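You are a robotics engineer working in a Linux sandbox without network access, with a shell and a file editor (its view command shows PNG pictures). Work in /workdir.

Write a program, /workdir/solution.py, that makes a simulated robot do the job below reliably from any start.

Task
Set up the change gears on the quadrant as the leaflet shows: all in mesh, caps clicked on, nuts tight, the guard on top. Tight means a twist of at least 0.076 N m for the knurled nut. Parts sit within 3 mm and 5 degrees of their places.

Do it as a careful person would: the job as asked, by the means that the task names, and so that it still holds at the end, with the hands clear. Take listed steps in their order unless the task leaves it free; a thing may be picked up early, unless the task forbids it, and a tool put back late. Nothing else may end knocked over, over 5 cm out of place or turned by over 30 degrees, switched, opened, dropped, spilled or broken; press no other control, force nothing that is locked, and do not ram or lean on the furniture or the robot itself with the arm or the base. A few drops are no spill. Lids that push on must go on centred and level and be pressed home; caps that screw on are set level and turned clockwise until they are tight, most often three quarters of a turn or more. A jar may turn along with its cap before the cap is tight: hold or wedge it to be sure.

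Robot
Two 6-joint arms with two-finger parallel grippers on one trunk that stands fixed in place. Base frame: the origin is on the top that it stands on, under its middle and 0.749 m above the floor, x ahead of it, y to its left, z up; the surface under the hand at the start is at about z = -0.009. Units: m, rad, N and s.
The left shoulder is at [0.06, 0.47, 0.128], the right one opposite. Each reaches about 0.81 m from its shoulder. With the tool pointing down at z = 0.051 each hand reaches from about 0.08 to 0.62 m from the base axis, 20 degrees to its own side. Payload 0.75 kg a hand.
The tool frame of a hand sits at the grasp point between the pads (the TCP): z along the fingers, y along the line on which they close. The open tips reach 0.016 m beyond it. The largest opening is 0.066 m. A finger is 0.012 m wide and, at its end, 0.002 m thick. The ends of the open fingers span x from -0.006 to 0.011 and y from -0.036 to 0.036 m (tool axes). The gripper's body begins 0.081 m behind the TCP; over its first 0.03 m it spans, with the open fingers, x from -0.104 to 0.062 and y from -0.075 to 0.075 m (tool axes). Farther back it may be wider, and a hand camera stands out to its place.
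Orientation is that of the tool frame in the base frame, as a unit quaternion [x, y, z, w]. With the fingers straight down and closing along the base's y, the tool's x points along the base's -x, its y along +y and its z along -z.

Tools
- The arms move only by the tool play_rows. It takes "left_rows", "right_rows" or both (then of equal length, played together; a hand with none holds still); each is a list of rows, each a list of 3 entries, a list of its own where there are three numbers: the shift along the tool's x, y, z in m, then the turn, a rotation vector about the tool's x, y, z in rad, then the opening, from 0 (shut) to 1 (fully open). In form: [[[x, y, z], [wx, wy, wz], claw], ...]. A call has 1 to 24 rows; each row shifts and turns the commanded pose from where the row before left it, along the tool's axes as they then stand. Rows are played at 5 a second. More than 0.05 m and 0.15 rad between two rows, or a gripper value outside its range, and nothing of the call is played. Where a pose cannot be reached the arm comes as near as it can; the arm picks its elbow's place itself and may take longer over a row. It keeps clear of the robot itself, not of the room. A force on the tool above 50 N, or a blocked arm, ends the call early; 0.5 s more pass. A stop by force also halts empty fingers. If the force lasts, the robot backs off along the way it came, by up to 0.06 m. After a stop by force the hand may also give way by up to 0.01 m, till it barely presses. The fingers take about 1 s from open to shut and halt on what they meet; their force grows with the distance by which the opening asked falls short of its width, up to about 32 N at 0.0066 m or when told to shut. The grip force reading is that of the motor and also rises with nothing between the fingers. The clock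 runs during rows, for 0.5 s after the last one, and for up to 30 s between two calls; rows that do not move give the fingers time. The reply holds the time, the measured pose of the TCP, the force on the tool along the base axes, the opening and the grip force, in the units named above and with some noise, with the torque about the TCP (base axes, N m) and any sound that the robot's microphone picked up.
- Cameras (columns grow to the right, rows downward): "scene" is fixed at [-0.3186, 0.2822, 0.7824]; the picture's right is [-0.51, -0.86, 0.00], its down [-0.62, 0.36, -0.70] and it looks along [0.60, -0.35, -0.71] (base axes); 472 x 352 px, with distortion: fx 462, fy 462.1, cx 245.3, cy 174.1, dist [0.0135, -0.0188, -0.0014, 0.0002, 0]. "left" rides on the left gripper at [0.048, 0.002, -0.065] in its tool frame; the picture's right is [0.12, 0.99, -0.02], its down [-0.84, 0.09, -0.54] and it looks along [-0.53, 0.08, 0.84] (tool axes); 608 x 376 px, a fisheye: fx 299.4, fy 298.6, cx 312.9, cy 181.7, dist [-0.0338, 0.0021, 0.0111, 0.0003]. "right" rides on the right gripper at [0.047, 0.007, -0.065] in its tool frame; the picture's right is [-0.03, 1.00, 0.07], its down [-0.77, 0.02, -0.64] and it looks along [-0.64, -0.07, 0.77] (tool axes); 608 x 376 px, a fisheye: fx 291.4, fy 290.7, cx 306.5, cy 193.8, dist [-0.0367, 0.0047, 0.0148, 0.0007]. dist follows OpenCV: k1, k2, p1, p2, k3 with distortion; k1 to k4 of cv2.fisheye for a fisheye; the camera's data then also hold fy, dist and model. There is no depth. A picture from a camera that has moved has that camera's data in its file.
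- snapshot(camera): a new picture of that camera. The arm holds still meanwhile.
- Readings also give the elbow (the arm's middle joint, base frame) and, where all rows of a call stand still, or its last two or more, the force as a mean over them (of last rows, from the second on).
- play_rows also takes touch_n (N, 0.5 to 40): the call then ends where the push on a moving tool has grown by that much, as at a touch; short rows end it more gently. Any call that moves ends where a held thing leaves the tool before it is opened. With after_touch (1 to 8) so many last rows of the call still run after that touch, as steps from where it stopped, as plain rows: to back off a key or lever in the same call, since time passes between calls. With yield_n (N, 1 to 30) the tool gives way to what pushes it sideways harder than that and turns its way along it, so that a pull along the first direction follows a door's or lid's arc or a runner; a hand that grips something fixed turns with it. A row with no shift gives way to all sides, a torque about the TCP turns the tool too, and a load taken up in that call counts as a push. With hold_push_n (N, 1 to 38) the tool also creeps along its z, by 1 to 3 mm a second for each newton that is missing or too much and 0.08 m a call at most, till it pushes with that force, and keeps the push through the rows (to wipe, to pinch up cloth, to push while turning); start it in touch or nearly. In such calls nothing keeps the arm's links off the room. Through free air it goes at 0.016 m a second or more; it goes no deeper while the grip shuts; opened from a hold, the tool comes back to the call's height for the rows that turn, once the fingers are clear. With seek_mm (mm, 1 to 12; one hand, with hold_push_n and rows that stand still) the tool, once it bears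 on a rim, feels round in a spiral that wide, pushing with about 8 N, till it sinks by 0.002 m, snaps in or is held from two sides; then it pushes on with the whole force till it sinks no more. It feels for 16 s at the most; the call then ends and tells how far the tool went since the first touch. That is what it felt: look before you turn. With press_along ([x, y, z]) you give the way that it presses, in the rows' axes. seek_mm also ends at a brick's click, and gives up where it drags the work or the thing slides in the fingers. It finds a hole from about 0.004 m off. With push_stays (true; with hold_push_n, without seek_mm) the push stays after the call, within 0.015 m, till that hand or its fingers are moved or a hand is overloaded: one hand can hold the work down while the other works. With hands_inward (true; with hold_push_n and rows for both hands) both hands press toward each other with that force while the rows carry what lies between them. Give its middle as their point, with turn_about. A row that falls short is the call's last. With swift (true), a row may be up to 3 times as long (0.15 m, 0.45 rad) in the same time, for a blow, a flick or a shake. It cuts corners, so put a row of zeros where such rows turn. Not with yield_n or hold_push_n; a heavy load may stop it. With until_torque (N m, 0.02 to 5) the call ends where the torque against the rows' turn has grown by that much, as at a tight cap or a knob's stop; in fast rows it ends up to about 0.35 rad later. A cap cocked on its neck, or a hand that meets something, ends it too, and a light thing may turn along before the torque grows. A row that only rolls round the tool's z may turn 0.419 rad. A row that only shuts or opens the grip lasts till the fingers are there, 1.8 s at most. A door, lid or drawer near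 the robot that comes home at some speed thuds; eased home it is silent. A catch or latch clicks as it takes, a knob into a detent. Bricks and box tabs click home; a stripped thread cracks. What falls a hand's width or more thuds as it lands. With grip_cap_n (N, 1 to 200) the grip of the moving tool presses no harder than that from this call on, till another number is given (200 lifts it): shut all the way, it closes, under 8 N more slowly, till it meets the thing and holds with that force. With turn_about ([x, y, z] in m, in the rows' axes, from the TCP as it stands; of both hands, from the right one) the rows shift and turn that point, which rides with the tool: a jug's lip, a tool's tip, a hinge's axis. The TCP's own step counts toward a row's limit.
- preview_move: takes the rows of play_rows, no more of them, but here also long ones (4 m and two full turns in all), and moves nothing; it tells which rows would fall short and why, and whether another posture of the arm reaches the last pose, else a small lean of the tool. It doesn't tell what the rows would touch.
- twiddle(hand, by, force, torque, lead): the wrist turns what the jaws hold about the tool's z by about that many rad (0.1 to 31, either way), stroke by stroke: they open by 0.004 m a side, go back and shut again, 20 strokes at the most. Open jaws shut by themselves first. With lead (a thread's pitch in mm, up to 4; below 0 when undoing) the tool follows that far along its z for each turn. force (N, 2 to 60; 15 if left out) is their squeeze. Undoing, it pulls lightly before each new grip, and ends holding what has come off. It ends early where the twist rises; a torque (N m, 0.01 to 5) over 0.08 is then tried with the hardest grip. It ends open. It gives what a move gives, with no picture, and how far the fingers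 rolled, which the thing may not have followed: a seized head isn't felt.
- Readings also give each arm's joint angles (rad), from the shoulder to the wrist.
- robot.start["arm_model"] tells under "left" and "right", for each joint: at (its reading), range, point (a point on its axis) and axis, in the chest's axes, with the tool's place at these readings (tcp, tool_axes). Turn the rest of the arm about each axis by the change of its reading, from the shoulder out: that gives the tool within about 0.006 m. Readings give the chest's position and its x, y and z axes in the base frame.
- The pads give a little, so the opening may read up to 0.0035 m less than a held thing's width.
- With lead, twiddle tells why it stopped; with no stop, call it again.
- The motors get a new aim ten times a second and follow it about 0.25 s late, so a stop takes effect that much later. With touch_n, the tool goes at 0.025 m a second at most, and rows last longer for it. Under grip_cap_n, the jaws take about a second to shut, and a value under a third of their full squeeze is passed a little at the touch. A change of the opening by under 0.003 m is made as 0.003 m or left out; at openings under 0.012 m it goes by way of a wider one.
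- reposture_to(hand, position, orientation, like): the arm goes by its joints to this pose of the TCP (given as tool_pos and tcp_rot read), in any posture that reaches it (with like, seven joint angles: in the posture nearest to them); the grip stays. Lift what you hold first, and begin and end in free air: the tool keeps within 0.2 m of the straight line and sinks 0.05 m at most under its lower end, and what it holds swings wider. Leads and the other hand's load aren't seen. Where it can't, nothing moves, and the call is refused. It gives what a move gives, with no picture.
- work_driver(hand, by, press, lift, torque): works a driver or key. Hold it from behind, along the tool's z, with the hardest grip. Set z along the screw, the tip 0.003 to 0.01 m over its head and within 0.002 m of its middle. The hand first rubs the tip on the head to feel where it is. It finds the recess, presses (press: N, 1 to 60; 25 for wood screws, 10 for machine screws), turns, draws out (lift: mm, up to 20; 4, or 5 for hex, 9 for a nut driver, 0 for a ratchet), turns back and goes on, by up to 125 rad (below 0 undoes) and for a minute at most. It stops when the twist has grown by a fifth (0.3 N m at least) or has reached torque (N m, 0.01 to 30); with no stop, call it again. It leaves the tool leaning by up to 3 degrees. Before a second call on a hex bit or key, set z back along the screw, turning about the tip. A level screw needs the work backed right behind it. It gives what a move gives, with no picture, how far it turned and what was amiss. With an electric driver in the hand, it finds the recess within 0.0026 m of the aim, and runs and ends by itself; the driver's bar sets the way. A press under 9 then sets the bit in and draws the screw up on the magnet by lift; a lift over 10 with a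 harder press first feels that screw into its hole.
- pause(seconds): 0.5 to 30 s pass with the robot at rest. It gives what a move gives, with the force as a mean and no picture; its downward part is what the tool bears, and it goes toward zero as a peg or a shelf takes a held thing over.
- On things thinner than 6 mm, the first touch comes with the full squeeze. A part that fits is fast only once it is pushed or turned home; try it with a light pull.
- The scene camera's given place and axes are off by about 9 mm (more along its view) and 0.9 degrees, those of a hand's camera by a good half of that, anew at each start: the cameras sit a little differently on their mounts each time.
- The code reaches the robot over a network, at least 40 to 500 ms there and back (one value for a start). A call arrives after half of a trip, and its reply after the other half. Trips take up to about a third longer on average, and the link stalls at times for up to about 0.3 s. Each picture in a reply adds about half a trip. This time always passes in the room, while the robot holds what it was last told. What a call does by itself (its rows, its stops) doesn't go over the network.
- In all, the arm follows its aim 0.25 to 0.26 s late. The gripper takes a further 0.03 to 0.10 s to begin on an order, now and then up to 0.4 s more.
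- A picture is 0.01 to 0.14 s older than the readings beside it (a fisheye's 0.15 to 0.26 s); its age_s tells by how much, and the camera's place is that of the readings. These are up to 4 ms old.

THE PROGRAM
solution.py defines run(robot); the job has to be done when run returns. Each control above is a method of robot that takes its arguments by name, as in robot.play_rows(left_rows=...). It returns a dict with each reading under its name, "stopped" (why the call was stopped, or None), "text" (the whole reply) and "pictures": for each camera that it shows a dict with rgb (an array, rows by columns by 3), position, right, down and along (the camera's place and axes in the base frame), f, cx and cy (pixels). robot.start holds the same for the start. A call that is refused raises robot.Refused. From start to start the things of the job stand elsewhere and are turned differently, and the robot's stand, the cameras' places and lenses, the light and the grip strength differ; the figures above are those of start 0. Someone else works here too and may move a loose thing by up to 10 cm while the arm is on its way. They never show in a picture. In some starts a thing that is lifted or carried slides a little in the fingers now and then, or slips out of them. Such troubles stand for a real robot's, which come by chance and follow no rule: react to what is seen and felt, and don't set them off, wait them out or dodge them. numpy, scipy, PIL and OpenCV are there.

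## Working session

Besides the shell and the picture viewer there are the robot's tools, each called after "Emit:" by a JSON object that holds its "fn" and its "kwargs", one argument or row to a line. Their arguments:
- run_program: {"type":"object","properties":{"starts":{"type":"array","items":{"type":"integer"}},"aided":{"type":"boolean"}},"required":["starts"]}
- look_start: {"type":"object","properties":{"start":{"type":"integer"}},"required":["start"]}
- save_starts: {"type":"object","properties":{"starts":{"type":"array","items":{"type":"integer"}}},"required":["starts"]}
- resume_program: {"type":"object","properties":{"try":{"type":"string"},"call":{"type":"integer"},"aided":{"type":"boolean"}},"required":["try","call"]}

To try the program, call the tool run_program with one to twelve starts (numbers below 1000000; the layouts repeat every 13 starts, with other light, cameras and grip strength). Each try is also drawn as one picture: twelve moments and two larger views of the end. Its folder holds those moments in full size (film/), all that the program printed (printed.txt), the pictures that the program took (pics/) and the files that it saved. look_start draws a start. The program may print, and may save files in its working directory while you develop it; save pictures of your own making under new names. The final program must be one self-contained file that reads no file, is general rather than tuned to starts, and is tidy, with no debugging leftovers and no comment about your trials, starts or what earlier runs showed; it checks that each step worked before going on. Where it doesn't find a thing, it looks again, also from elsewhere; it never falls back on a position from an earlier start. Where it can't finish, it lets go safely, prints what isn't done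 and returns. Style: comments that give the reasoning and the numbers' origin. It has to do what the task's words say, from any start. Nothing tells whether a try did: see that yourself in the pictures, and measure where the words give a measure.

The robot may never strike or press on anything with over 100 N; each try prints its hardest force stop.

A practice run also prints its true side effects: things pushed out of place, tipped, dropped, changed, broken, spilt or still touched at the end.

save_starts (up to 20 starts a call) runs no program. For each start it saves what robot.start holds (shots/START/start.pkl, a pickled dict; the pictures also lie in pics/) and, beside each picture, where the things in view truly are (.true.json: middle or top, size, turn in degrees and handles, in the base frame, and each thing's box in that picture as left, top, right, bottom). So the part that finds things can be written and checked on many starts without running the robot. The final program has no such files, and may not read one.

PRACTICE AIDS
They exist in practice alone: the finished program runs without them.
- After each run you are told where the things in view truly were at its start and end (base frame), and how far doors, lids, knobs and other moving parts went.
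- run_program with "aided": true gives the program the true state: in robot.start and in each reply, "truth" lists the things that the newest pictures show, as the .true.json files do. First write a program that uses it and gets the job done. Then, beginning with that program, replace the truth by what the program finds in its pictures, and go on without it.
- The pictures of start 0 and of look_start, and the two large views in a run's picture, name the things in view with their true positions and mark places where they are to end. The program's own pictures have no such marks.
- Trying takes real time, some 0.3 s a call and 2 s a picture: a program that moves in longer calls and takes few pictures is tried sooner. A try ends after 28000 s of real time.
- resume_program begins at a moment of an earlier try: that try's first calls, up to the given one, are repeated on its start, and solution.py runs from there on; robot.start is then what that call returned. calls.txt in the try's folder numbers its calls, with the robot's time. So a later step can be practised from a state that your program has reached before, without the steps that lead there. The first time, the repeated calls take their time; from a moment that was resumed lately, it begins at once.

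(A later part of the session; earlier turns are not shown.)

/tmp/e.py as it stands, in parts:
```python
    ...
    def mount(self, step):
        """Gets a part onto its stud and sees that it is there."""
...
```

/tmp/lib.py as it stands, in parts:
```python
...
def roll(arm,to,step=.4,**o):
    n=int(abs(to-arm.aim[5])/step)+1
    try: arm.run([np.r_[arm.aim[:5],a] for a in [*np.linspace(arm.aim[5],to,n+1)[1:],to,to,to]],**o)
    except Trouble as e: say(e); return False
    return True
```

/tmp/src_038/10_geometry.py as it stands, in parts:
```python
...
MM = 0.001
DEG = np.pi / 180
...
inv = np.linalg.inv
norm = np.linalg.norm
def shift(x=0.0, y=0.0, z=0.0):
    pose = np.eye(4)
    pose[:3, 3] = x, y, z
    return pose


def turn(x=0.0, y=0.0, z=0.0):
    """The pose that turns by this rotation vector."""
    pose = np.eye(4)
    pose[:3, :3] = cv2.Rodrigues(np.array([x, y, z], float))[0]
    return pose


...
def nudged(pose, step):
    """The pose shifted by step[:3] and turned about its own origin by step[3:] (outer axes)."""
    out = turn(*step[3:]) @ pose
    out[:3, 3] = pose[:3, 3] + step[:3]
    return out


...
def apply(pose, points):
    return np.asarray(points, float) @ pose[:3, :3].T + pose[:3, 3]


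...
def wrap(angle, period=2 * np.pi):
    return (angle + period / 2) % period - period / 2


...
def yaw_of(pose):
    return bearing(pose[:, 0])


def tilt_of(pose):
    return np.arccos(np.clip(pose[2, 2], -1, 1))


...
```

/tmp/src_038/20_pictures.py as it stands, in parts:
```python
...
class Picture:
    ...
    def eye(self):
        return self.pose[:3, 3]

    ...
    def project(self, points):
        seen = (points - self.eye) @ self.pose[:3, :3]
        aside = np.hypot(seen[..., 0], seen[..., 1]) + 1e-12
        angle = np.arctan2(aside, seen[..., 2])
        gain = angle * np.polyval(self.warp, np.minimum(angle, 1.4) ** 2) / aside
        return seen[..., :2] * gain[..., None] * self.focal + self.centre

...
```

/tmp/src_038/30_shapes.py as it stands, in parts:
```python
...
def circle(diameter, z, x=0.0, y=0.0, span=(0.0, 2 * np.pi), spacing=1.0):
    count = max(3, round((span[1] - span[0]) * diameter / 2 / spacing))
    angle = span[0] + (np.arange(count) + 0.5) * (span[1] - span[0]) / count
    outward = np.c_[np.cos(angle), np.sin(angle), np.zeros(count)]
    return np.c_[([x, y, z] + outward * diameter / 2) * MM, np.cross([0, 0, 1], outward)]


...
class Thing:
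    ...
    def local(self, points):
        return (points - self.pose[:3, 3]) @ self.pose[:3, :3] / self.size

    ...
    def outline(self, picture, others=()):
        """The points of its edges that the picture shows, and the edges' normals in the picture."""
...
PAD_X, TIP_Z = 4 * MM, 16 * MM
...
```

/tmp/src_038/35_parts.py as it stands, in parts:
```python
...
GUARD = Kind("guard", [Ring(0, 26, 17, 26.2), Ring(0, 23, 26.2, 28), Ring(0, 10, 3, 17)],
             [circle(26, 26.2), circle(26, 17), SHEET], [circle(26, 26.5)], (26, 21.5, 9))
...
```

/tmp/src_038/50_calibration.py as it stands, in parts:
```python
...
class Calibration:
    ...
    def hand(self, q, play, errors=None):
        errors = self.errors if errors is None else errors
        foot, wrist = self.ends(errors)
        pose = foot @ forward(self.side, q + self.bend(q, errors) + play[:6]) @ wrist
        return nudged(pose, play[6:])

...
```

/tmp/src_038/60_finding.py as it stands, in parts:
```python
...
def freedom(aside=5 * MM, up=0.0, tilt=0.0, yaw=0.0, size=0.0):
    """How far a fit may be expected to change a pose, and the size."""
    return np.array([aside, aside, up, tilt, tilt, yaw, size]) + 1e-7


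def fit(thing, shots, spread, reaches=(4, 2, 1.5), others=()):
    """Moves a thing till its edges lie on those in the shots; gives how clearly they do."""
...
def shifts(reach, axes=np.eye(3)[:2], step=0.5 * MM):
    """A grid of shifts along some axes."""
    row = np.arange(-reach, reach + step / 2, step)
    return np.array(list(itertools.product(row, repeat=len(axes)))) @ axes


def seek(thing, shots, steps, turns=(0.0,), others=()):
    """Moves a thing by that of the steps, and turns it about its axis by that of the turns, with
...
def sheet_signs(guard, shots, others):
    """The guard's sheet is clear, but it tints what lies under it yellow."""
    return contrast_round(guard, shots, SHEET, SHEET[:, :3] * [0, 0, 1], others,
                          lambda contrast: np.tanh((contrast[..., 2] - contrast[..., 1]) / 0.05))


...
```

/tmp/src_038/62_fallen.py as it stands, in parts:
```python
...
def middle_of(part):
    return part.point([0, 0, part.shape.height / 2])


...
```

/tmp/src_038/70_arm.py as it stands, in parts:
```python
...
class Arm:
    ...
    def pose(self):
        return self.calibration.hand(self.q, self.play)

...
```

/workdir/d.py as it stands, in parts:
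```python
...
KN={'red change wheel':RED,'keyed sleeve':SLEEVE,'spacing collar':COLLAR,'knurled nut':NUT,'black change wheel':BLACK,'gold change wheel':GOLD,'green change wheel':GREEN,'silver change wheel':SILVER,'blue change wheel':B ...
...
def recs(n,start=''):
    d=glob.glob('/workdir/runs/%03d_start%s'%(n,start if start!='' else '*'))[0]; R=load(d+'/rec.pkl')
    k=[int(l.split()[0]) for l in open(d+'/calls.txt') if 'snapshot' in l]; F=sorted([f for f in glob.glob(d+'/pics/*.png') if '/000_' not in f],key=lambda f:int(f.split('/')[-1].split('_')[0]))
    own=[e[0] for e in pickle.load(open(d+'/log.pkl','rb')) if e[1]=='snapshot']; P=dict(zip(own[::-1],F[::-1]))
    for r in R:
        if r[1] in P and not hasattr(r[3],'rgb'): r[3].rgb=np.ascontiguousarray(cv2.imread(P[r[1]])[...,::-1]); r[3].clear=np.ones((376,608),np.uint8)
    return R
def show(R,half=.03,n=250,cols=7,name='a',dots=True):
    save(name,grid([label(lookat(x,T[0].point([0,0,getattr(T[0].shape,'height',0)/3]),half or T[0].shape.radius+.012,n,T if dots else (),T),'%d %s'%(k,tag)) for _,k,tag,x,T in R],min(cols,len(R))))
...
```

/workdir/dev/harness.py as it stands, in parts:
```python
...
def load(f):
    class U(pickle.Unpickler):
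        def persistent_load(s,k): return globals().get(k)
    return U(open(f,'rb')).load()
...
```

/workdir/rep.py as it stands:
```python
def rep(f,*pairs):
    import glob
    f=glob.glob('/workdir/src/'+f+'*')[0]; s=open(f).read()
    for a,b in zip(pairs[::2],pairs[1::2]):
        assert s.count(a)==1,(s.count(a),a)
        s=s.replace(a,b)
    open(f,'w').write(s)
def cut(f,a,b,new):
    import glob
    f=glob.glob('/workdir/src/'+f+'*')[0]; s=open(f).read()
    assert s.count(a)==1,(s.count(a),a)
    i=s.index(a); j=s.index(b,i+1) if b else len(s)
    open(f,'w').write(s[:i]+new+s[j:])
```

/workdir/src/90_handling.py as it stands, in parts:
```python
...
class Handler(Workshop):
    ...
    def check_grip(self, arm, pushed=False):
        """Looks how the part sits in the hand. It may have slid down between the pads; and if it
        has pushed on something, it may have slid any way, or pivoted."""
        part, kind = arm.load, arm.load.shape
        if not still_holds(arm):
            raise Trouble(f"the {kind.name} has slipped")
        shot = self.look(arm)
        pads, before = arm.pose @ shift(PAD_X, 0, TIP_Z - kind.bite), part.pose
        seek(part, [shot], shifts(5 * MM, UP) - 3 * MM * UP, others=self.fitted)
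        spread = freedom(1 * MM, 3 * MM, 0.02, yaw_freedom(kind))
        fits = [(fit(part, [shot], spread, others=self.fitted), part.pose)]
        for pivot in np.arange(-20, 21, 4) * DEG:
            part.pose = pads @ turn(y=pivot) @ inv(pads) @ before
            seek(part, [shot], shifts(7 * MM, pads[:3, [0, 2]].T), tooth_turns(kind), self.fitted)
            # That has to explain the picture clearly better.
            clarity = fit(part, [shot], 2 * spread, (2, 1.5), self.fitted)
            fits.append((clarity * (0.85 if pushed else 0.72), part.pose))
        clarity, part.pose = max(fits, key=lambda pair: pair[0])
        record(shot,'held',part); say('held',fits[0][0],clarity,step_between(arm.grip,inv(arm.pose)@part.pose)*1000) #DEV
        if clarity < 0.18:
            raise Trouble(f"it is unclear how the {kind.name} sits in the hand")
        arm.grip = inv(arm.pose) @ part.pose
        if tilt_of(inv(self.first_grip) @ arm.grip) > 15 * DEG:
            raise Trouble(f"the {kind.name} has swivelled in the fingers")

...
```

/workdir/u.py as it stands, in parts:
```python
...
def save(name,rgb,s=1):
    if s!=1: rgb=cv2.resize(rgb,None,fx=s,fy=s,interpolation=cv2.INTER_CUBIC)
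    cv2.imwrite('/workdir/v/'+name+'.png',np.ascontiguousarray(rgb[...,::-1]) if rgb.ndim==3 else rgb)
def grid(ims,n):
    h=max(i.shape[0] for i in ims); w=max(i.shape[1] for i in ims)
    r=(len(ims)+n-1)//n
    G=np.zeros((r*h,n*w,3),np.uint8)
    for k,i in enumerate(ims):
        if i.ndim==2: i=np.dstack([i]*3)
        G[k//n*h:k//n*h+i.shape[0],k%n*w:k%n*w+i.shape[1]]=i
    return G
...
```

Emit:
{"fn": "run_program", "kwargs": {
  "starts": [54,52,105,35,103],
  "aided": true
}}

```text
start 54: the program ran to its end; ended at 2304 s after 1294 calls; force stops 0; side effects: none; picture: runs/040_start54/film.png
truly, at the start (base frame, m): black change wheel middle [0.071, -0.326, 0.003], turned -129.0 degrees; red change wheel middle [0.321, 0.059, 0.003], turned 14.0 degrees; gold change wheel middle [0.134, -0.174, 0.003], turned 159.0 degrees; green change wheel middle [0.146, 0.197, 0.003], turned -137.0 degrees; silver change wheel middle [0.36, 0.154, 0.003], turned -8.0 degrees; blue change wheel middle [0.156, 0.063, 0.003], turned 175.0 degrees; keyed sleeve middle [0.352, -0.39, 0.01], turned -90.0 degrees; keyed sleeve middle [0.168, -0.111, 0.01], turned 18.0 degrees; keyed sleeve middle [0.287, -0.177, 0.01], turned 153.0 degrees; keyed sleeve middle [0.247, -0.212, 0.01], turned 177.0 degrees; spacing collar middle [0.236, 0.176, 0.003], turned -100.0 degrees; spacing collar middle [0.178, -0.234, 0.003], turned -103.0 degrees; gear guard middle [0.384, -0.113, 0.012], turned -101.0 degrees; knurled nut middle [0.264, -0.339, 0.009], turned 170.0 degrees; retaining cap middle [0.413, 0.221, 0.004], turned 121.0 degrees; knurled nut middle [0.328, -0.017, 0.009], turned -93.0 degrees
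truly, at the end (base frame, m): black change wheel middle [0.227, -0.002, 0.021], turned -80.0 degrees; red change wheel middle [0.241, -0.038, 0.021], turned -126.0 degrees; green change wheel middle [0.237, -0.113, 0.021], turned -113.0 degrees; silver change wheel middle [0.241, -0.038, 0.03], turned -130.0 degrees; blue change wheel middle [0.222, -0.076, 0.03], turned -125.0 degrees; keyed sleeve middle [0.237, -0.114, 0.024], turned -112.0 degrees; keyed sleeve middle [0.227, -0.002, 0.024], turned -81.0 degrees; keyed sleeve middle [0.222, -0.075, 0.024], turned -126.0 degrees; spacing collar middle [0.227, -0.002, 0.03], turned -81.0 degrees; spacing collar middle [0.237, -0.113, 0.03], turned -112.0 degrees; gear guard middle [0.232, -0.062, 0.074], turned -93.0 degrees; knurled nut middle [0.237, -0.114, 0.046], turned -73.0 degrees; retaining cap middle [0.241, -0.039, 0.041], turned 60.0 degrees; knurled nut middle [0.227, -0.002, 0.046], turned 1.0 degrees; retaining cap middle [0.222, -0.075, 0.041], turned -78.0 degrees; clipboard middle [0.522, -0.568, 0.008], turned -98.0 degrees
green wheel on stud 4: stopped in row 7 (left hand): the held thing left the tool; the commanded pose is now the measured one
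nut on stud 1: the right hand stays 5 mm off its aim
DONE
calls 1294 real 2244 cpu 126 mem 489

start 52: the program ran to its end; ended at 2414 s after 1557 calls; force stops 0; side effects: none; picture: runs/040_start52/film.png
truly, at the start (base frame, m): black change wheel middle [0.164, 0.181, -0.004], turned -174.0 degrees; red change wheel middle [0.288, -0.539, -0.004], turned -106.0 degrees; gold change wheel middle [0.168, 0.043, -0.004], turned 132.0 degrees; green change wheel middle [0.258, 0.22, -0.004], turned 57.0 degrees; silver change wheel middle [0.19, 0.266, -0.004], turned 175.0 degrees; blue change wheel middle [0.433, 0.233, -0.004], turned -151.0 degrees; keyed sleeve middle [0.489, -0.334, 0.003], turned -168.0 degrees; keyed sleeve middle [0.508, -0.201, 0.003], turned -52.0 degrees; keyed sleeve middle [0.354, -0.233, 0.003], turned 129.0 degrees; keyed sleeve middle [0.3, -0.202, 0.003], turned 155.0 degrees; spacing collar middle [0.18, -0.077, -0.004], turned -68.0 degrees; spacing collar middle [0.443, 0.152, -0.004], turned -93.0 degrees; gear guard middle [0.437, -0.013, 0.005], turned -101.0 degrees; knurled nut middle [0.321, -0.279, 0.002], turned -13.0 degrees; retaining cap middle [0.156, 0.003, -0.003], turned -156.0 degrees; knurled nut middle [0.365, -0.384, 0.002], turned -61.0 degrees
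truly, at the end (base frame, m): black change wheel middle [0.26, 0.0, 0.014], turned 107.0 degrees; red change wheel middle [0.28, -0.035, 0.014], turned -128.0 degrees; gold change wheel middle [0.268, -0.076, 0.014], turned -113.0 degrees; green change wheel middle [0.29, -0.112, 0.014], turned -123.0 degrees; silver change wheel middle [0.28, -0.035, 0.024], turned -126.0 degrees; blue change wheel middle [0.268, -0.075, 0.024], turned -113.0 degrees; keyed sleeve middle [0.29, -0.112, 0.017], turned -125.0 degrees; keyed sleeve middle [0.268, -0.075, 0.017], turned -111.0 degrees; keyed sleeve middle [0.28, -0.035, 0.017], turned -126.0 degrees; spacing collar middle [0.259, 0.001, 0.024], turned 106.0 degrees; spacing collar middle [0.29, -0.111, 0.024], turned -125.0 degrees; gear guard middle [0.275, -0.061, 0.069], turned -83.0 degrees; retaining cap middle [0.28, -0.035, 0.035], turned -180.0 degrees; knurled nut middle [0.29, -0.112, 0.04], turned -120.0 degrees; retaining cap middle [0.268, -0.076, 0.035], turned 148.0 degrees; calculator middle [0.543, 0.405, 0.0], turned -71.0 degrees
green wheel on stud 4: stopped in row 10 (left hand): the held thing left the tool; the commanded pose is now the measured one
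green wheel on stud 4: stopped in row 24 (right hand): the held thing left the tool; the commanded pose is now the measured one
DONE
calls 1557 real 2352 cpu 190 mem 509

start 105: the program ran to its end; ended at 2243 s after 1305 calls; force stops 0; side effects: none; picture: runs/040_start105/film.png
truly, at the start (base frame, m): black change wheel middle [0.336, 0.115, 0.001], turned -55.0 degrees; red change wheel middle [0.049, 0.2, 0.001], turned -119.0 degrees; gold change wheel middle [0.217, 0.301, 0.001], turned -174.0 degrees; green change wheel middle [0.229, 0.095, 0.001], turned 118.0 degrees; silver change wheel middle [0.086, -0.033, 0.001], turned 177.0 degrees; blue change wheel middle [0.119, 0.24, 0.001], turned -176.0 degrees; keyed sleeve middle [0.328, -0.244, 0.007], turned 170.0 degrees; keyed sleeve middle [0.384, -0.327, 0.007], turned 73.0 degrees; keyed sleeve middle [0.253, -0.226, 0.007], turned -88.0 degrees; keyed sleeve middle [0.301, -0.323, 0.007], turned 91.0 degrees; spacing collar middle [0.266, -0.274, 0.001], turned 166.0 degrees; spacing collar middle [0.414, -0.264, 0.001], turned -137.0 degrees; gear guard middle [0.394, -0.034, 0.009], turned -72.0 degrees; knurled nut middle [0.354, -0.483, 0.006], turned -179.0 degrees; retaining cap middle [0.13, 0.013, 0.001], turned -23.0 degrees; knurled nut middle [0.082, -0.158, 0.006], turned 107.0 degrees
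truly, at the end (base frame, m): black change wheel middle [0.223, -0.016, 0.018], turned -100.0 degrees; red change wheel middle [0.247, -0.048, 0.018], turned -125.0 degrees; green change wheel middle [0.265, -0.12, 0.018], turned 99.0 degrees; silver change wheel middle [0.247, -0.048, 0.028], turned -120.0 degrees; blue change wheel middle [0.24, -0.087, 0.028], turned -124.0 degrees; keyed sleeve middle [0.247, -0.048, 0.021], turned -122.0 degrees; keyed sleeve middle [0.265, -0.12, 0.021], turned 100.0 degrees; keyed sleeve middle [0.222, -0.016, 0.021], turned -99.0 degrees; keyed sleeve middle [0.24, -0.088, 0.021], turned -125.0 degrees; spacing collar middle [0.222, -0.016, 0.028], turned -97.0 degrees; gear guard middle [0.245, -0.072, 0.071], turned -76.0 degrees; knurled nut middle [0.265, -0.12, 0.043], turned -153.0 degrees; retaining cap middle [0.247, -0.047, 0.038], turned -48.0 degrees; knurled nut middle [0.223, -0.016, 0.043], turned 54.0 degrees; retaining cap middle [0.24, -0.088, 0.038], turned -69.0 degrees; calculator middle [0.363, 0.463, 0.005], turned -75.0 degrees
DONE
calls 1305 real 2221 cpu 119 mem 481

start 35: the program ran to its end; ended at 2110 s after 1309 calls; force stops 0; side effects: none; picture: runs/040_start35/film.png
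truly, at the start (base frame, m): black change wheel middle [0.454, -0.244, -0.004], turned 55.0 degrees; red change wheel middle [0.253, -0.24, -0.004], turned -157.0 degrees; gold change wheel middle [0.343, 0.084, -0.004], turned -24.0 degrees; green change wheel middle [0.3, 0.318, -0.004], turned -157.0 degrees; silver change wheel middle [0.12, 0.108, -0.004], turned 126.0 degrees; blue change wheel middle [0.127, 0.317, -0.004], turned -86.0 degrees; keyed sleeve middle [0.04, -0.333, 0.003], turned 13.0 degrees; keyed sleeve middle [0.332, -0.237, 0.003], turned -165.0 degrees; keyed sleeve middle [0.156, -0.21, 0.003], turned 66.0 degrees; keyed sleeve middle [0.044, -0.27, 0.003], turned 164.0 degrees; spacing collar middle [0.384, 0.157, -0.004], turned 140.0 degrees; spacing collar middle [0.338, -0.152, -0.004], turned -160.0 degrees; gear guard middle [0.431, -0.083, 0.005], turned -88.0 degrees; knurled nut middle [0.049, -0.123, 0.001], turned 106.0 degrees; retaining cap middle [0.089, -0.217, -0.003], turned 94.0 degrees; knurled nut middle [0.142, -0.111, 0.001], turned 38.0 degrees
truly, at the end (base frame, m): black change wheel middle [0.256, 0.035, 0.014], turned 74.0 degrees; red change wheel middle [0.267, -0.004, 0.014], turned -114.0 degrees; green change wheel middle [0.256, -0.08, 0.014], turned -17.0 degrees; silver change wheel middle [0.267, -0.004, 0.024], turned -117.0 degrees; blue change wheel middle [0.245, -0.039, 0.024], turned -111.0 degrees; keyed sleeve middle [0.256, -0.08, 0.017], turned -16.0 degrees; keyed sleeve middle [0.257, 0.034, 0.017], turned 74.0 degrees; keyed sleeve middle [0.245, -0.039, 0.017], turned -109.0 degrees; spacing collar middle [0.257, 0.035, 0.024], turned 75.0 degrees; spacing collar middle [0.256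, -0.08, 0.024], turned -17.0 degrees; gear guard middle [0.256, -0.027, 0.068], turned -98.0 degrees; knurled nut middle [0.256, -0.08, 0.04], turned -96.0 degrees; retaining cap middle [0.245, -0.04, 0.035], turned 77.0 degrees; knurled nut middle [0.256, 0.035, 0.04], turned 172.0 degrees; retaining cap middle [0.267, -0.004, 0.035], turned -160.0 degrees; clipboard middle [0.478, -0.54, 0.001], turned -109.0 degrees
DONE
calls 1309 real 2081 cpu 138 mem 535

start 103: the program ran to its end; ended at 1821 s after 1287 calls; force stops 0; side effects: none; picture: runs/040_start103/film.png
truly, at the start (base frame, m): black change wheel middle [0.169, 0.203, 0.005], turned -106.0 degrees; red change wheel middle [0.201, -0.572, 0.005], turned 121.0 degrees; gold change wheel middle [0.382, 0.124, 0.005], turned -123.0 degrees; green change wheel middle [0.436, -0.326, 0.005], turned 24.0 degrees; silver change wheel middle [0.288, -0.401, 0.005], turned 82.0 degrees; blue change wheel middle [0.143, 0.09, 0.005], turned 160.0 degrees; keyed sleeve middle [0.347, -0.295, 0.012], turned -119.0 degrees; keyed sleeve middle [0.249, -0.275, 0.012], turned 69.0 degrees; keyed sleeve middle [0.187, -0.123, 0.012], turned -116.0 degrees; keyed sleeve middle [0.171, -0.391, 0.012], turned -58.0 degrees; spacing collar middle [0.404, 0.223, 0.005], turned -147.0 degrees; spacing collar middle [0.247, 0.046, 0.005], turned 111.0 degrees; gear guard middle [0.376, -0.14, 0.014], turned -105.0 degrees; knurled nut middle [0.372, -0.389, 0.01], turned -180.0 degrees; retaining cap middle [0.292, 0.12, 0.005], turned -168.0 degrees; knurled nut middle [-0.004, -0.265, 0.01], turned -139.0 degrees
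truly, at the end (base frame, m): black change wheel middle [0.247, -0.045, 0.023], turned -83.0 degrees; red change wheel middle [0.263, -0.083, 0.023], turned 71.0 degrees; green change wheel middle [0.26, -0.16, 0.023], turned -38.0 degrees; silver change wheel middle [0.263, -0.083, 0.033], turned 77.0 degrees; blue change wheel middle [0.244, -0.121, 0.033], turned -120.0 degrees; spacing collar middle [0.247, -0.045, 0.033], turned -81.0 degrees; gear guard middle [0.254, -0.107, 0.078], turned -92.0 degrees; knurled nut middle [0.26, -0.161, 0.049], turned 120.0 degrees; retaining cap middle [0.244, -0.121, 0.044], turned 140.0 degrees; knurled nut middle [0.248, -0.045, 0.049], turned 80.0 degrees; retaining cap middle [0.263, -0.083, 0.044], turned -15.0 degrees; clipboard middle [0.537, -0.59, 0.009], turned -105.0 degrees; calculator middle [0.602, 0.376, 0.009], turned -89.0 degrees
sleeve on stud 4: a pose is out of the right reach
DONE
calls 1287 real 1901 cpu 145 mem 471
```

```bash
cd /workdir && ./sm 40 -b; for s in 54 52 105 35 103; do echo $s $(./tr 40 $s | grep -E '^[0-9]+ stud' | awk '$4<0.36{printf "%s:%s ",$1,$4}'); done
```

```text
== 040_start35
138 slee1 n58 F9 c28 R2 k26 R2 S@31 z1?42
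288 slee4 n134 F10 c31 R10/24 k2 k9 k7 k8 k9 k6 R10/24 RE385(sleeve is seen off its seat) z0
422 blac1 n73 F8 c29 k3 k17 k18 R1 S@21 z-0
725 silv2 n56 F13 c39 k38 L1 S@10 z-0
1265 guarp n40 F11 c34 R1 z1?42
== 040_start52
468 red2 n68 F5 c59 k43 R1 S@19 z-2
603 gree4 n338 F12 c31 k48 L4 TR630(ded pose is now measured one) k46 L4 R2 TR782(ded pose is now measured one) z-1?2 z-2?9 z0?5 k37 R1 z-1
941 silv2 n52 F6 c45 k13 k22 L3 S@12 z-0
1261 cap3 n54 F10 c42 R1 S@7 z2 z1
1514 guarp n39 F8 c25 R3/12 z-2?40
== 040_start54
510 gree4 n132 F3 c55 k28 L5/24 TR532(ded pose is now measured one) k29 L5/24 z-0
699 blue3 n59 F10 c48 k26 R2 S@9 S@8 z-1?36
1001 nut1 n130 F4 c40 R0 z7 z6 z5?42 z4?43 z4?44 TR1068( hand stays 5 mm off its aim) z3?47 z4?45 z3 z2 z1 z1
1237 guarp n53 F7 c29 R1 k25 R1 z1?40
== 040_start103
138 slee1 n56 F10 c39 R7 R5/12 S@33 S@28 z1
297 slee4 n139 F10 c25 R12/24 TR333(a pose is out of right reach) R19/12 k23 k8 k18 R20/12 z-2?47
1246 guarp n38 F11 c37 R0 z0?46
== 040_start105
139 slee1 n76 F16 c37 R0 R0 S@22 S@19 S@18 S@18 S@18 z-0
215 slee2 n83 F9 c25 R0 RE267(sleeve is seen off its seat) z-1
298 slee3 n76 F13 c27 R1 RE340(sleeve is seen off its seat) z-2
434 blac1 n81 F12 c34 k20 L0 S@19 S@18 S@17 S@16 S@13 z-0?32 z-0?43 z-1
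515 red2 n62 F7 c54 k30 L2 S@18 z1
728 silv2 n62 F11 c51 k17 k27 R8/24 S@7 z-1?46
836 coll1 n51 F10 c53 k75 R1 S@8 z0
1253 guarp n49 F8 c27 R1/12 S@9 z-0?38
54 500:0.29 504:0.2 1177:0.31 1188:0.35
52 592:0.3 597:0.32 789:0.02 795:0.09 802:0.05 1235:0.34 1246:0.34
105 499:0.32 643:0.29
35 616:0.3 631:0.25
103
```

```bash
cd /workdir && ./tl 40 103 297 436 170 | grep -vE 'settle| down' ; echo; ./tl 40 35 288 422 150 | grep -vE 'settle| down'
```

```text
297 stud 0.45 0.45 [-0.09 0.03 -1.99 -0. -0. 0.]
297 CHECKPOINT t=392
297 STEP sleeve on stud 4
329 PLAN sleeve right 11.73 lean 24.0 [0.17 -0.39] [0.26 -0.16 0.01]
333 ! play_rows right hand out of reach, approached as far as the arm can: row 3 (row 3: the arm would meet the robot's body; short by 0.008 m and 0.0 rad)
333 TROUBLE a pose is out of the right reach
333 CHECKPOINT trouble t=408
341 PLAN sleeve right 19.36 lean 12.0 [0.17 -0.39] [0.26 -0.16 0.01]
346 examine sleeve 0.52
346 turn 0.18 -3.0
355 key 0.23 -157.0
366 key 0.08 4.0
375 key 0.18 3.0
382 PLAN sleeve right 20.02 lean 12.0 [0.17 -0.39] [0.26 -0.16 0.01]
387 examine sleeve 0.54
387 turn 0.37 -8.0
389 examine sleeve 0.54
394 examine sleeve 0.57
395 shut 13.9 14.7
397 held 0.25 0.25 [0.01 0.05 0. 0.8 0.16 0.17]
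404 held 0.21 0.27 [-2.35 0.23 4.5 2.33 70.45 0.58]
432 held 0.34 0.34 [0.14 0.01 -0.99 0.6 0.55 0.08]
436 stud 0.47 0.47 [0.12 -0.12 -1.53 0. 0. -0.]
436 CHECKPOINT t=516
436 STEP black wheel on stud 1

288 stud 0.45 0.45 [0.02 -0.01 0.5 0. 0. -0.]
288 CHECKPOINT t=408
288 STEP sleeve on stud 4
289 PLAN sleeve right 10.22 lean 24.0 [0.04 -0.33] [0.26 -0.08 0.01]
293 examine sleeve 0.42
293 turn 0.15 -177.0
302 key 0.02 16.0
309 key 0.09 175.0
313 key 0.07 174.0
321 key 0.08 174.0
327 key 0.09 169.0
336 key 0.06 172.0
337 PLAN sleeve right 10.22 lean 24.0 [0.04 -0.33] [0.26 -0.08 0.01]
340 examine sleeve 0.41
340 turn 0.01 -163.0
342 examine sleeve 0.41
347 examine sleeve 0.43
348 shut 13.71 14.6
350 held 0.32 0.32 [0.12 0.18 -0.46 1.63 0.33 0.73]
356 held 0.31 0.31 [-1.21 0.21 2.64 0.37 -0.07 0.16]
385 held 0.31 0.32 [-0.67 0.31 2.38 -0.55 67.73 -0.27]
385 RETRY the sleeve is seen off its seat
387 held 0.46 0.46 [0.32 0.07 -0.76 0.01 -1.29 0.01]
393 held 0.47 0.47 [0.27 0.04 -0.56 0. -1.31 0.]
418 held 0.41 0.42 [1.92 0.08 -2.9 0.39 -1.6 0.15]
422 stud 0.49 0.49 [-0.02 -0.07 0.39 -0. -0. 0.]
422 CHECKPOINT t=583
422 STEP black wheel on stud 1
```

```bash
cd /workdir && ./tl 40 105 139 375 150 | grep -E 'held|RETRY|stud|shut'; cat > /tmp/a.py <<'E'
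exec(open('d.py').read())
R=[]
for s,a,b in ((105,139,375),(35,345,420),(103,390,435)):
    R+=[r for r in recs(40,s) if r[2]=='held' and a<=r[1]<=b]
for _,k,tag,x,T in R:
    t=[u for u in x.truth if u['name']=='keyed sleeve' and norm(np.array(u['centre'][:2])-T[0].pose[:2,3])<.02]
    if t: print(k,(middle_of(T[0])-t[0]['centre'])*1000,round(tilt_of(T[0].pose)/DEG,1),t[0].get('tilt'))
show(R,half=.022,n=260,cols=7)
E
python /tmp/a.py
```

```text
139 STEP sleeve on stud 1
156 shut 13.41 12.4
158 held 0.49 0.49 [-0.05 0.09 -1.49 0.54 1.18 -0.]
165 held 0.52 0.52 [-0.02 0. -0.01 0.41 0.87 -0.]
211 held 0.37 0.37 [-0.1 -0.02 -0.88 -0.72 1.01 -0.01]
215 stud 0.53 0.53 [0.05 0.11 -0.14 -0. 0. -0.]
215 STEP sleeve on stud 2
228 shut 13.41 12.4
230 held 0.6 0.6 [-0.08 0.04 -0.98 -0.06 0.81 0.]
236 held 0.54 0.54 [-0. 0.02 -0.03 0.04 0.26 -0.]
267 held 0.23 0.25 [-3.53 -0.14 7.09 3.04 69.51 0.11]
267 RETRY the sleeve is seen off its seat
269 held 0.38 0.46 [2.1 -0.09 -5.65 2.03 -80.48 -0.18]
274 held 0.48 0.48 [0.02 0.01 -0.11 0.29 -2.13 -0.]
294 held 0.27 0.27 [-0.05 0.02 2.17 0.35 -1.07 0.]
298 stud 0.59 0.59 [0.17 0. -0.6 0. 0. -0.]
298 STEP sleeve on stud 3
312 shut 13.41 12.4
314 held 0.52 0.52 [0.1 0.03 -0.87 0.69 0.35 -0.]
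321 held 0.5 0.5 [0.13 0.01 -0.16 -0.14 0.17 -0.]
340 held 0.23 0.27 [-3.09 0.04 6.5 3.29 68.79 0.11]
340 RETRY the sleeve is seen off its seat
342 held 0.41 0.43 [1.74 -0.12 -6.66 -1.5 -129.23 0.2]
347 held 0.51 0.51 [-0. -0.03 0.2 -0.6 1.19 -0.04]
370 held 0.42 0.42 [-0.1 0.02 0.42 -0.19 -1.63 -0.01]
374 stud 0.54 0.54 [0.21 -0.01 -1.59 0. 0. -0.]
374 STEP sleeve on stud 4
158 [-0.44  1.3   4.03] 0.2 0
165 [-1.89  1.56  4.44] 0.1 0
211 [-2.55  1.05  4.56] 0.2 0
230 [0.48 2.96 4.64] 0.2 0
236 [-1.22  2.08  4.44] 0.5 0
267 [ 0.47  5.17 -2.9 ] 4.3 0
269 [-0.68  2.75  2.53] 4.1 4
274 [-1.1   2.3   3.21] 0.4 1
294 [-1.12  2.17  0.76] 0.4 0
314 [0.46 1.81 4.26] 0.2 0
321 [-0.92  1.93  3.94] 0.4 0
340 [ 0.78  4.58 -2.57] 4.1 0
342 [-0.63  1.86  4.38] 6.9 3
347 [-1.08  2.    3.68] 0.6 4
370 [-0.65  2.68  3.52] 0.3 1
350 [ 4.86 -1.65  8.63] 0.4 0
356 [ 5.16 -1.32  5.64] 0.1 0
385 [ 4.86 -0.63  3.29] 3.9 0
387 [ 4.78 -1.04  4.25] 0.4 4
393 [ 4.45 -0.39  4.93] 0.1 4
418 [ 4.47 -1.36  8.61] 0.3 1
397 [ 2.54 -1.94 -0.18] 0.4 0
404 [ 4.18  0.47 -5.2 ] 3.9 0
432 [ 4.78  0.49 -4.04] 0.9 2
```

View /workdir/v/a.png

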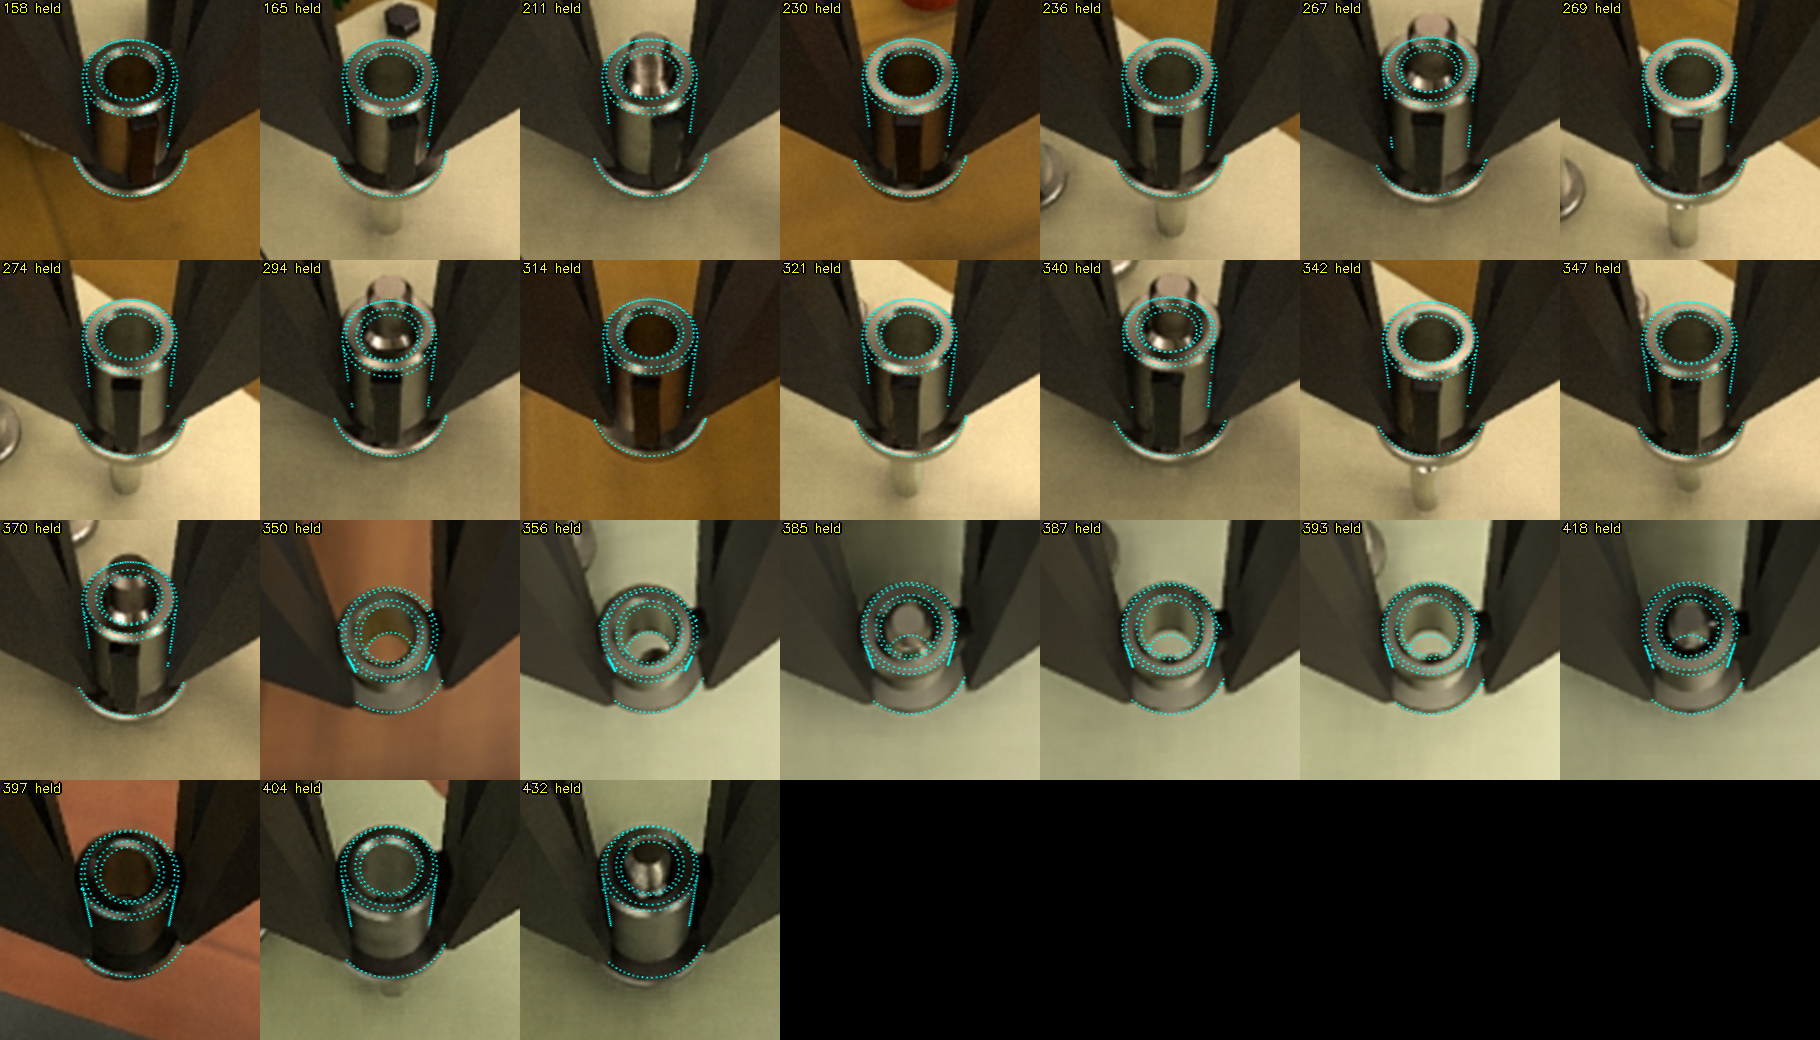

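```bash
cd /workdir && cat > /tmp/a.py <<'E'
exec(open('d.py').read())
import re
for d in sorted(glob.glob('runs/02[4-8]_start*')+glob.glob('runs/03[26]_start*')+glob.glob('runs/040_start*')):
    try: R=load(d+'/rec.pkl')
    except Exception as e: continue
    H={}
    for l in open(d+'/trace.txt'):
        p=l.split()
        if len(p)>2 and p[1]=='held': H[int(p[0])]=[float(x) for x in re.findall(r'-?\d+\.?\d*',l)][1:]
    prev=None
    for n,k,tag,x,T in R:
        t=[u for u in x.truth or [] if KN.get(u['name']) is T[0].shape and norm(np.array(u['centre'][:2])-T[0].pose[:2,3])<.02]
        err=(middle_of(T[0])-t[0]['centre'])*1000 if t else None
        if tag=='held' and n in H and len(H[n])==8 and H[n][0]!=H[n][1]:
            v=np.array(H[n][2:]); g=inv(x.hand.pose)@T[0].pose; old=nudged(g,-v/1000)
            m0,m1=[apply(a,[0,0,T[0].shape.height/2]) for a in (old,g)]; s=m0-x.calibration.mount[:3,3]; s/=norm(s); mv=(m1-m0)*1000
            al,ac=mv@s,norm(np.cross(mv,s))
            if abs(al)>1.5: print(d[5:8],d[14:],n,T[0].shape.name[:5],H[n][:2],'along %.1f across %.1f piv %.0f'%(al,ac,v[4]/17.45),'err z',err[2].round(1) if t else None,'prev',prev,'REJ' if abs(al)>3*ac+1.5 else '')
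        if t: prev=err[2].round(1)
E
python /tmp/a.py
```

```text
024 0 753 sleev [0.56, 0.61] along 2.1 across 0.3 piv 4 err z 7.3 prev 8.1 
024 3 193 sleev [0.44, 0.47] along -1.8 across 0.4 piv 1 err z 9.4 prev 7.4 
024 3 220 sleev [0.46, 0.52] along 4.1 across 1.0 piv 1 err z 5.4 prev 8.7 
024 4 367 sleev [0.47, 0.51] along 1.6 across 0.6 piv 0 err z 3.7 prev 4.8 
024 6 276 sleev [0.45, 0.47] along -1.8 across 0.6 piv 1 err z 9.2 prev 7.6 
024 6 295 sleev [0.48, 0.52] along 1.8 across 0.3 piv 4 err z 6.6 prev 8.8 
024 6 917 colla [0.28, 0.4] along -3.5 across 0.5 piv 10 err z 9.5 prev 8.9 REJ
025 2 551 green [0.18, 0.7] along 2.5 across 2.5 piv -1 err z 1.0 prev 1.3 
025 2 675 blue  [0.2, 0.59] along -1.9 across 1.8 piv -0 err z 1.9 prev 1.8 
025 2 726 colla [0.28, 0.53] along 2.2 across 2.5 piv -1 err z 1.9 prev 1.5 
025 7 237 sleev [0.38, 0.39] along 5.0 across 1.2 piv 1 err z 2.2 prev 5.5 
025 8 157 sleev [0.38, 0.42] along 2.3 across 1.4 piv -4 err z 2.7 prev 5.8 
025 8 162 sleev [0.42, 0.54] along -5.5 across 0.6 piv 8 err z 8.6 prev 2.7 REJ
025 8 587 gold  [0.2, 0.47] along 1.6 across 1.6 piv -4 err z 4.7 prev 7.0 
025 8 642 green [0.15, 0.65] along 3.0 across 3.1 piv -0 err z 6.5 prev 6.2 
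026 10 686 green [0.16, 0.47] along 2.3 across 1.3 piv 0 err z 5.6 prev 6.4 
026 12 256 sleev [0.19, 0.28] along -2.9 across 0.9 piv -8 err z 2.3 prev 0.2 
026 7 887 cap [0.38, 0.44] along 1.9 across 0.4 piv 0 err z None prev 4.9 Traceback (most recent call last):
  File "/tmp/a.py", line 7, in <module>
    for l in open(d+'/trace.txt'):
             ~~~~^^^^^^^^^^^^^^^^
FileNotFoundError: [Errno 2] No such file or directory: 'runs/027_start9/trace.txt'
```

```bash
cd /workdir && sed -i "s#glob.glob('runs/02\[4-8\]_start\*')#glob.glob('runs/028_start*')#" /tmp/a.py && python /tmp/a.py
```

```text
028 40 1117 nut [0.27, 0.3] along 2.2 across 0.7 piv 0 err z 2.7 prev 3.6 
028 41 987 nut [0.21, 0.37] along 3.2 across 1.7 piv -16 err z 0.2 prev 1.7 
028 51 325 sleev [0.19, 0.22] along 9.4 across 0.4 piv 4 err z -9.7 prev -0.5 REJ
028 51 363 sleev [0.27, 0.28] along -6.5 across 1.0 piv -4 err z -1.2 prev -7.5 REJ
028 51 1295 guard [0.35, 0.36] along -2.4 across 0.7 piv -4 err z 0.8 prev -1.4 
032 25 258 sleev [0.27, 0.34] along -1.8 across 0.8 piv -4 err z 1.6 prev -0.2 
040 103 404 sleev [0.21, 0.27] along 5.4 across 0.6 piv 4 err z -5.2 prev -0.2 REJ
040 105 267 sleev [0.23, 0.25] along 8.3 across 0.3 piv 4 err z -2.9 prev 4.4 REJ
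040 105 269 sleev [0.38, 0.46] along -6.4 across 0.6 piv -5 err z 2.5 prev -2.9 REJ
040 105 340 sleev [0.23, 0.27] along 7.6 across 0.5 piv 4 err z -2.6 prev 3.9 REJ
040 105 342 sleev [0.41, 0.43] along -7.4 across 1.0 piv -7 err z 4.4 prev -2.6 REJ
040 35 163 sleev [0.31, 0.33] along -2.2 across 0.5 piv 4 err z 9.4 prev 8.6 
040 35 192 sleev [0.25, 0.28] along 2.6 across 1.3 piv -4 err z 8.2 prev 10.1 
040 35 385 sleev [0.31, 0.32] along 2.5 across 0.4 piv 4 err z 3.3 prev 5.6 
040 35 418 sleev [0.41, 0.42] along -3.5 across 0.1 piv -0 err z 8.6 prev 4.9 REJ
040 35 491 black [0.29, 0.36] along 2.6 across 0.0 piv -0 err z 7.6 prev 9.8 REJ
```

```bash
cd /workdir && cat > /tmp/e.py <<'E'
from rep import *
rep('90','''            # That has to explain the picture clearly better.
            clarity = fit(part, [shot], 2 * spread, (2, 1.5), self.fitted)
            fits.append((clarity * (0.85 if pushed else 0.72), part.pose))
''','''            clarity = fit(part, [shot], 2 * spread, (2, 1.5), self.fitted)
            # That has to explain the picture clearly better, above all where it is a shift along
            # the line of sight, which hardly shows.
            farther = norm(middle_of(part) - shot.eye) - distance
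            share = (0.85 if pushed else 0.72) - 0.04 * abs(farther) / MM
            fits.append((share * clarity, part.pose))
''','''        pads, before = arm.pose @ shift(PAD_X, 0, TIP_Z - kind.bite), part.pose
''','''        pads = arm.pose @ shift(PAD_X, 0, TIP_Z - kind.bite)
        before, distance = part.pose, norm(middle_of(part) - shot.eye)
''')
E
PYTHONPATH=. python /tmp/e.py; cat > /tmp/a.py <<'E'
exec(open('d.py').read())
for d in sorted(glob.glob('runs/028_start*')+glob.glob('runs/03[26]_start*')+glob.glob('runs/040_start*')):
    R=load(d+'/rec.pkl'); o=[]; w=load(sorted(glob.glob(d+'/ck*.pkl'))[0])
    R=[r for r in R if r[4][0].shape is GUARD]
    if not R: continue
    def err(r):
        x,T=r[3:]; t=[u for u in x.truth or [] if u['name']=='gear guard']
        if not t: return None
        yaw=[v for k,v in t[0].items() if 'turn' in k or 'yaw' in k][0]
        return wrap(yaw_of(T[0].pose)-(yaw+90)*DEG,np.pi)/DEG,tilt_of(T[0].pose)/DEG,t[0]['tilt'],wrap(yaw_of(w.quadrant.pose)-(yaw+90)*DEG,np.pi)/DEG
    base=err(R[-1])[3]
    print(d[5:8],d[14:],' '.join('%s%.1f/%.0f,%.0f'%(r[2][0],err(r)[0]-base,*err(r)[1:3]) for r in R if err(r)))
E
python /tmp/a.py; ./tl 40 54 1055 1075 150
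```

```text
028 40 e-0.5/0,0 e-0.6/0,0 e-0.7/0,0 h-0.3/1,0 h-0.6/0,0 h0.1/4,0 s-0.0/0,0
028 41 e0.6/0,0 k-0.4/0,0 k-0.2/0,0 k-0.7/0,0 k-0.7/0,0 k-0.2/0,0 k0.4/0,0 e0.8/0,0 e0.9/0,0 e0.7/0,0 h0.8/0,0 h-0.1/0,0 h0.2/0,0 s0.2/0,0
028 48 e0.6/0,0 e-0.0/0,0 e0.1/0,0 h0.1/0,0 h0.0/0,0 h-0.0/0,0 s-0.1/0,0
028 51 e-0.3/0,0 e-0.3/0,0 e-0.1/0,0 h0.0/0,0 h-0.2/0,0 h0.0/4,0 s0.1/0,0
032 15 e-0.2/0,0 e-0.0/0,0 e0.2/0,0 h0.1/0,0 h-0.3/1,0 h-0.2/0,0 s-0.2/0,0
032 20 e-0.8/0,0 e-1.3/0,0 e-0.6/0,0 h-0.6/0,0 h0.0/1,0 h0.1/0,0 s0.1/0,0
036 26 e0.2/0,0 e0.1/0,0 e0.1/0,0 h-0.1/0,0 h0.3/0,0 h0.1/4,0 s0.1/0,0
036 27 e-0.1/0,0 e-1.3/0,0 e-0.5/0,0 e-0.6/0,0 e-1.0/0,0 e-0.2/0,0 e-0.2/0,0 h0.0/0,1 h-0.7/0,0 h0.0/0,0 s0.0/0,0
036 31 e-0.4/0,0 e-0.4/0,0 e0.0/0,0 h0.2/0,0 h-0.0/0,1 h-0.1/0,0 s-0.3/0,0
036 37 e-0.1/0,0 e-1.2/0,0 e-0.8/0,0 h-0.3/1,0 h-0.2/0,0 h-0.2/0,0 s-0.2/0,0
040 103 e0.1/0,0 e0.1/0,0 e0.1/0,0 h0.1/1,1 h-0.0/0,0 h0.1/0,0 s0.0/0,0
040 105 e-0.1/0,0 e-0.0/0,0 e-0.1/0,0 h-0.1/1,1 h0.0/1,1 h0.1/0,0 s-0.1/0,0
040 35 e0.6/0,0 e-0.1/0,0 e0.1/0,0 h0.1/1,1 h0.3/0,0 h0.1/0,0 s-0.1/0,0
040 52 e0.7/0,0 e0.7/0,0 e0.1/0,0 h-0.1/1,1 h0.5/0,0 h0.2/0,0 s-0.1/0,0
040 54 e0.4/0,0 k-0.5/0,0 e-0.3/0,0 e-0.6/0,0 e0.1/0,0 h-0.2/0,0 h0.2/0,0 h0.1/0,0 s0.1/0,0
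1055 stud 0.16 0.43 [-0.06 -0.04 4.48 0. -0. -0.]
1057 settle 0 [0.39 0.24 1.35 -0. 0. -0.]
1059 stroke 2.59 [0.22 -0.44 24.52] 23.7
1062 stud 0.22 0.44 [-0.05 -0.03 3.73 0. -0. -0.]
1064 settle 0 [-0.43 -1.17 0.59 -0. 0. -0.]
1066 settle 1 [2.38 2.35 4.52 0. -0. -0.]
1068 settle 2 [-2.81 -3. -3.44 -0. -0. -0.]
1068 TROUBLE the right hand stays 5 mm off its aim
1068 CHECKPOINT trouble t=1825
1075 stud 0.47 0.47 [0.01 0.11 3.1 -0. 0. 0.]
```

```bash
cd /workdir && cat > /tmp/a.py <<'E'
exec(open('d.py').read())
R=[r for r in recs(40,54) if r[4][0].shape is GUARD and r[2]=='held']; w=load('runs/040_start54/ck1237.pkl')
x0,g0=R[1][3],R[1][4][0]; ims=[]
for n in (1552,1558,1590,1596,1690):
    x=copy.copy(x0); x.__dict__.pop('edges',0); x.rgb=np.ascontiguousarray(cv2.imread('runs/038_start54/pics/%d_right.png'%n)[...,::-1])
    q=copy.copy(w.quadrant); seek(q,[x],shifts(.008,np.eye(3),.002),np.arange(-6,7,1)*DEG); cq=fit(q,[x],freedom(.005,.005,.02,.1),(8,5,3,2,1.5))
    g=copy.copy(g0); sc=[]
    for a in np.arange(-5,5.1,.5):
        g.pose=g0.pose@turn(z=a*DEG); sc.append(seek(g,[x],shifts(.0015,np.eye(3))))
    g.pose=g0.pose; s=sheet_signs(g,[x],()); 
    seek(g,[x],shifts(.0015,np.eye(3)),np.arange(-5,5.1,.5)*DEG); c=fit(g,[x],freedom(.001,.003,.02,.05))
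    print(n,round(cq,2),round(c,2),'rel',q.local(g.pose[:3,3])*1000,wrap(yaw_of(g.pose)-yaw_of(q.pose),np.pi)/DEG,(np.array(sc)*100).round().astype(int),(np.roll(s,5)[:11]*100).round())
    im=x.rgb.copy()
    for t in (g,q):
        for p in x.project(t.outline(x,[x.hand])[0]): cv2.circle(im,tuple(int(v) for v in p.round()),0,(0,255,255) if t is g else (255,0,0),-1)
    ims.append(cv2.resize(im[20:290],None,fx=1.5,fy=1.5,interpolation=cv2.INTER_CUBIC))
save('a',grid(ims[1:],2))
E
python /tmp/a.py
```

```text
1552 0.04 0.27 rel [-7.4  -6.17 78.05] 1.450428943024717 [21 21 22 22 23 24 24 24 26 28 30 31 33 31 29 27 25 25 25 25 25] [18. 16. 14. 20. 31. 57. 32. 16. 14. 14.  7.]
1558 0.68 0.32 rel [ 2.05 -0.39 85.57] -2.646499659928176 [29 30 32 34 36 40 40 39 35 32 30 30 28 29 29 28 28 29 29 30 30] [24. 32. 55. 57. 17. 20. 16. 17. 20. 20. 23.]
1590 0.66 0.29 rel [-1.64 -0.58 87.9 ] -2.9950101719523183 [23 25 27 29 32 33 31 29 28 28 28 26 25 25 25 23 23 23 23 24 24] [13. 32. 49. 34.  4.  0. 16. 15. 10. 14. 18.]
1596 0.3 0.29 rel [-5.03 -3.65 84.73] -2.358732092756315 [27 27 29 32 37 38 38 34 31 29 29 29 30 28 27 26 25 25 26 26 26] [ 11.  20.  39.  13.  11.  14.   5.  -7. -13. -12.  -8.]
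1690 0.56 0.23 rel [-1.22 -3.68 86.24] 1.2409809209280243 [23 23 23 23 25 27 28 27 26 28 30 30 31 31 29 26 25 24 25 24 24] [18. 22. 31. 31. 43. 39. 38. 23. 27. 25. 21.]
```

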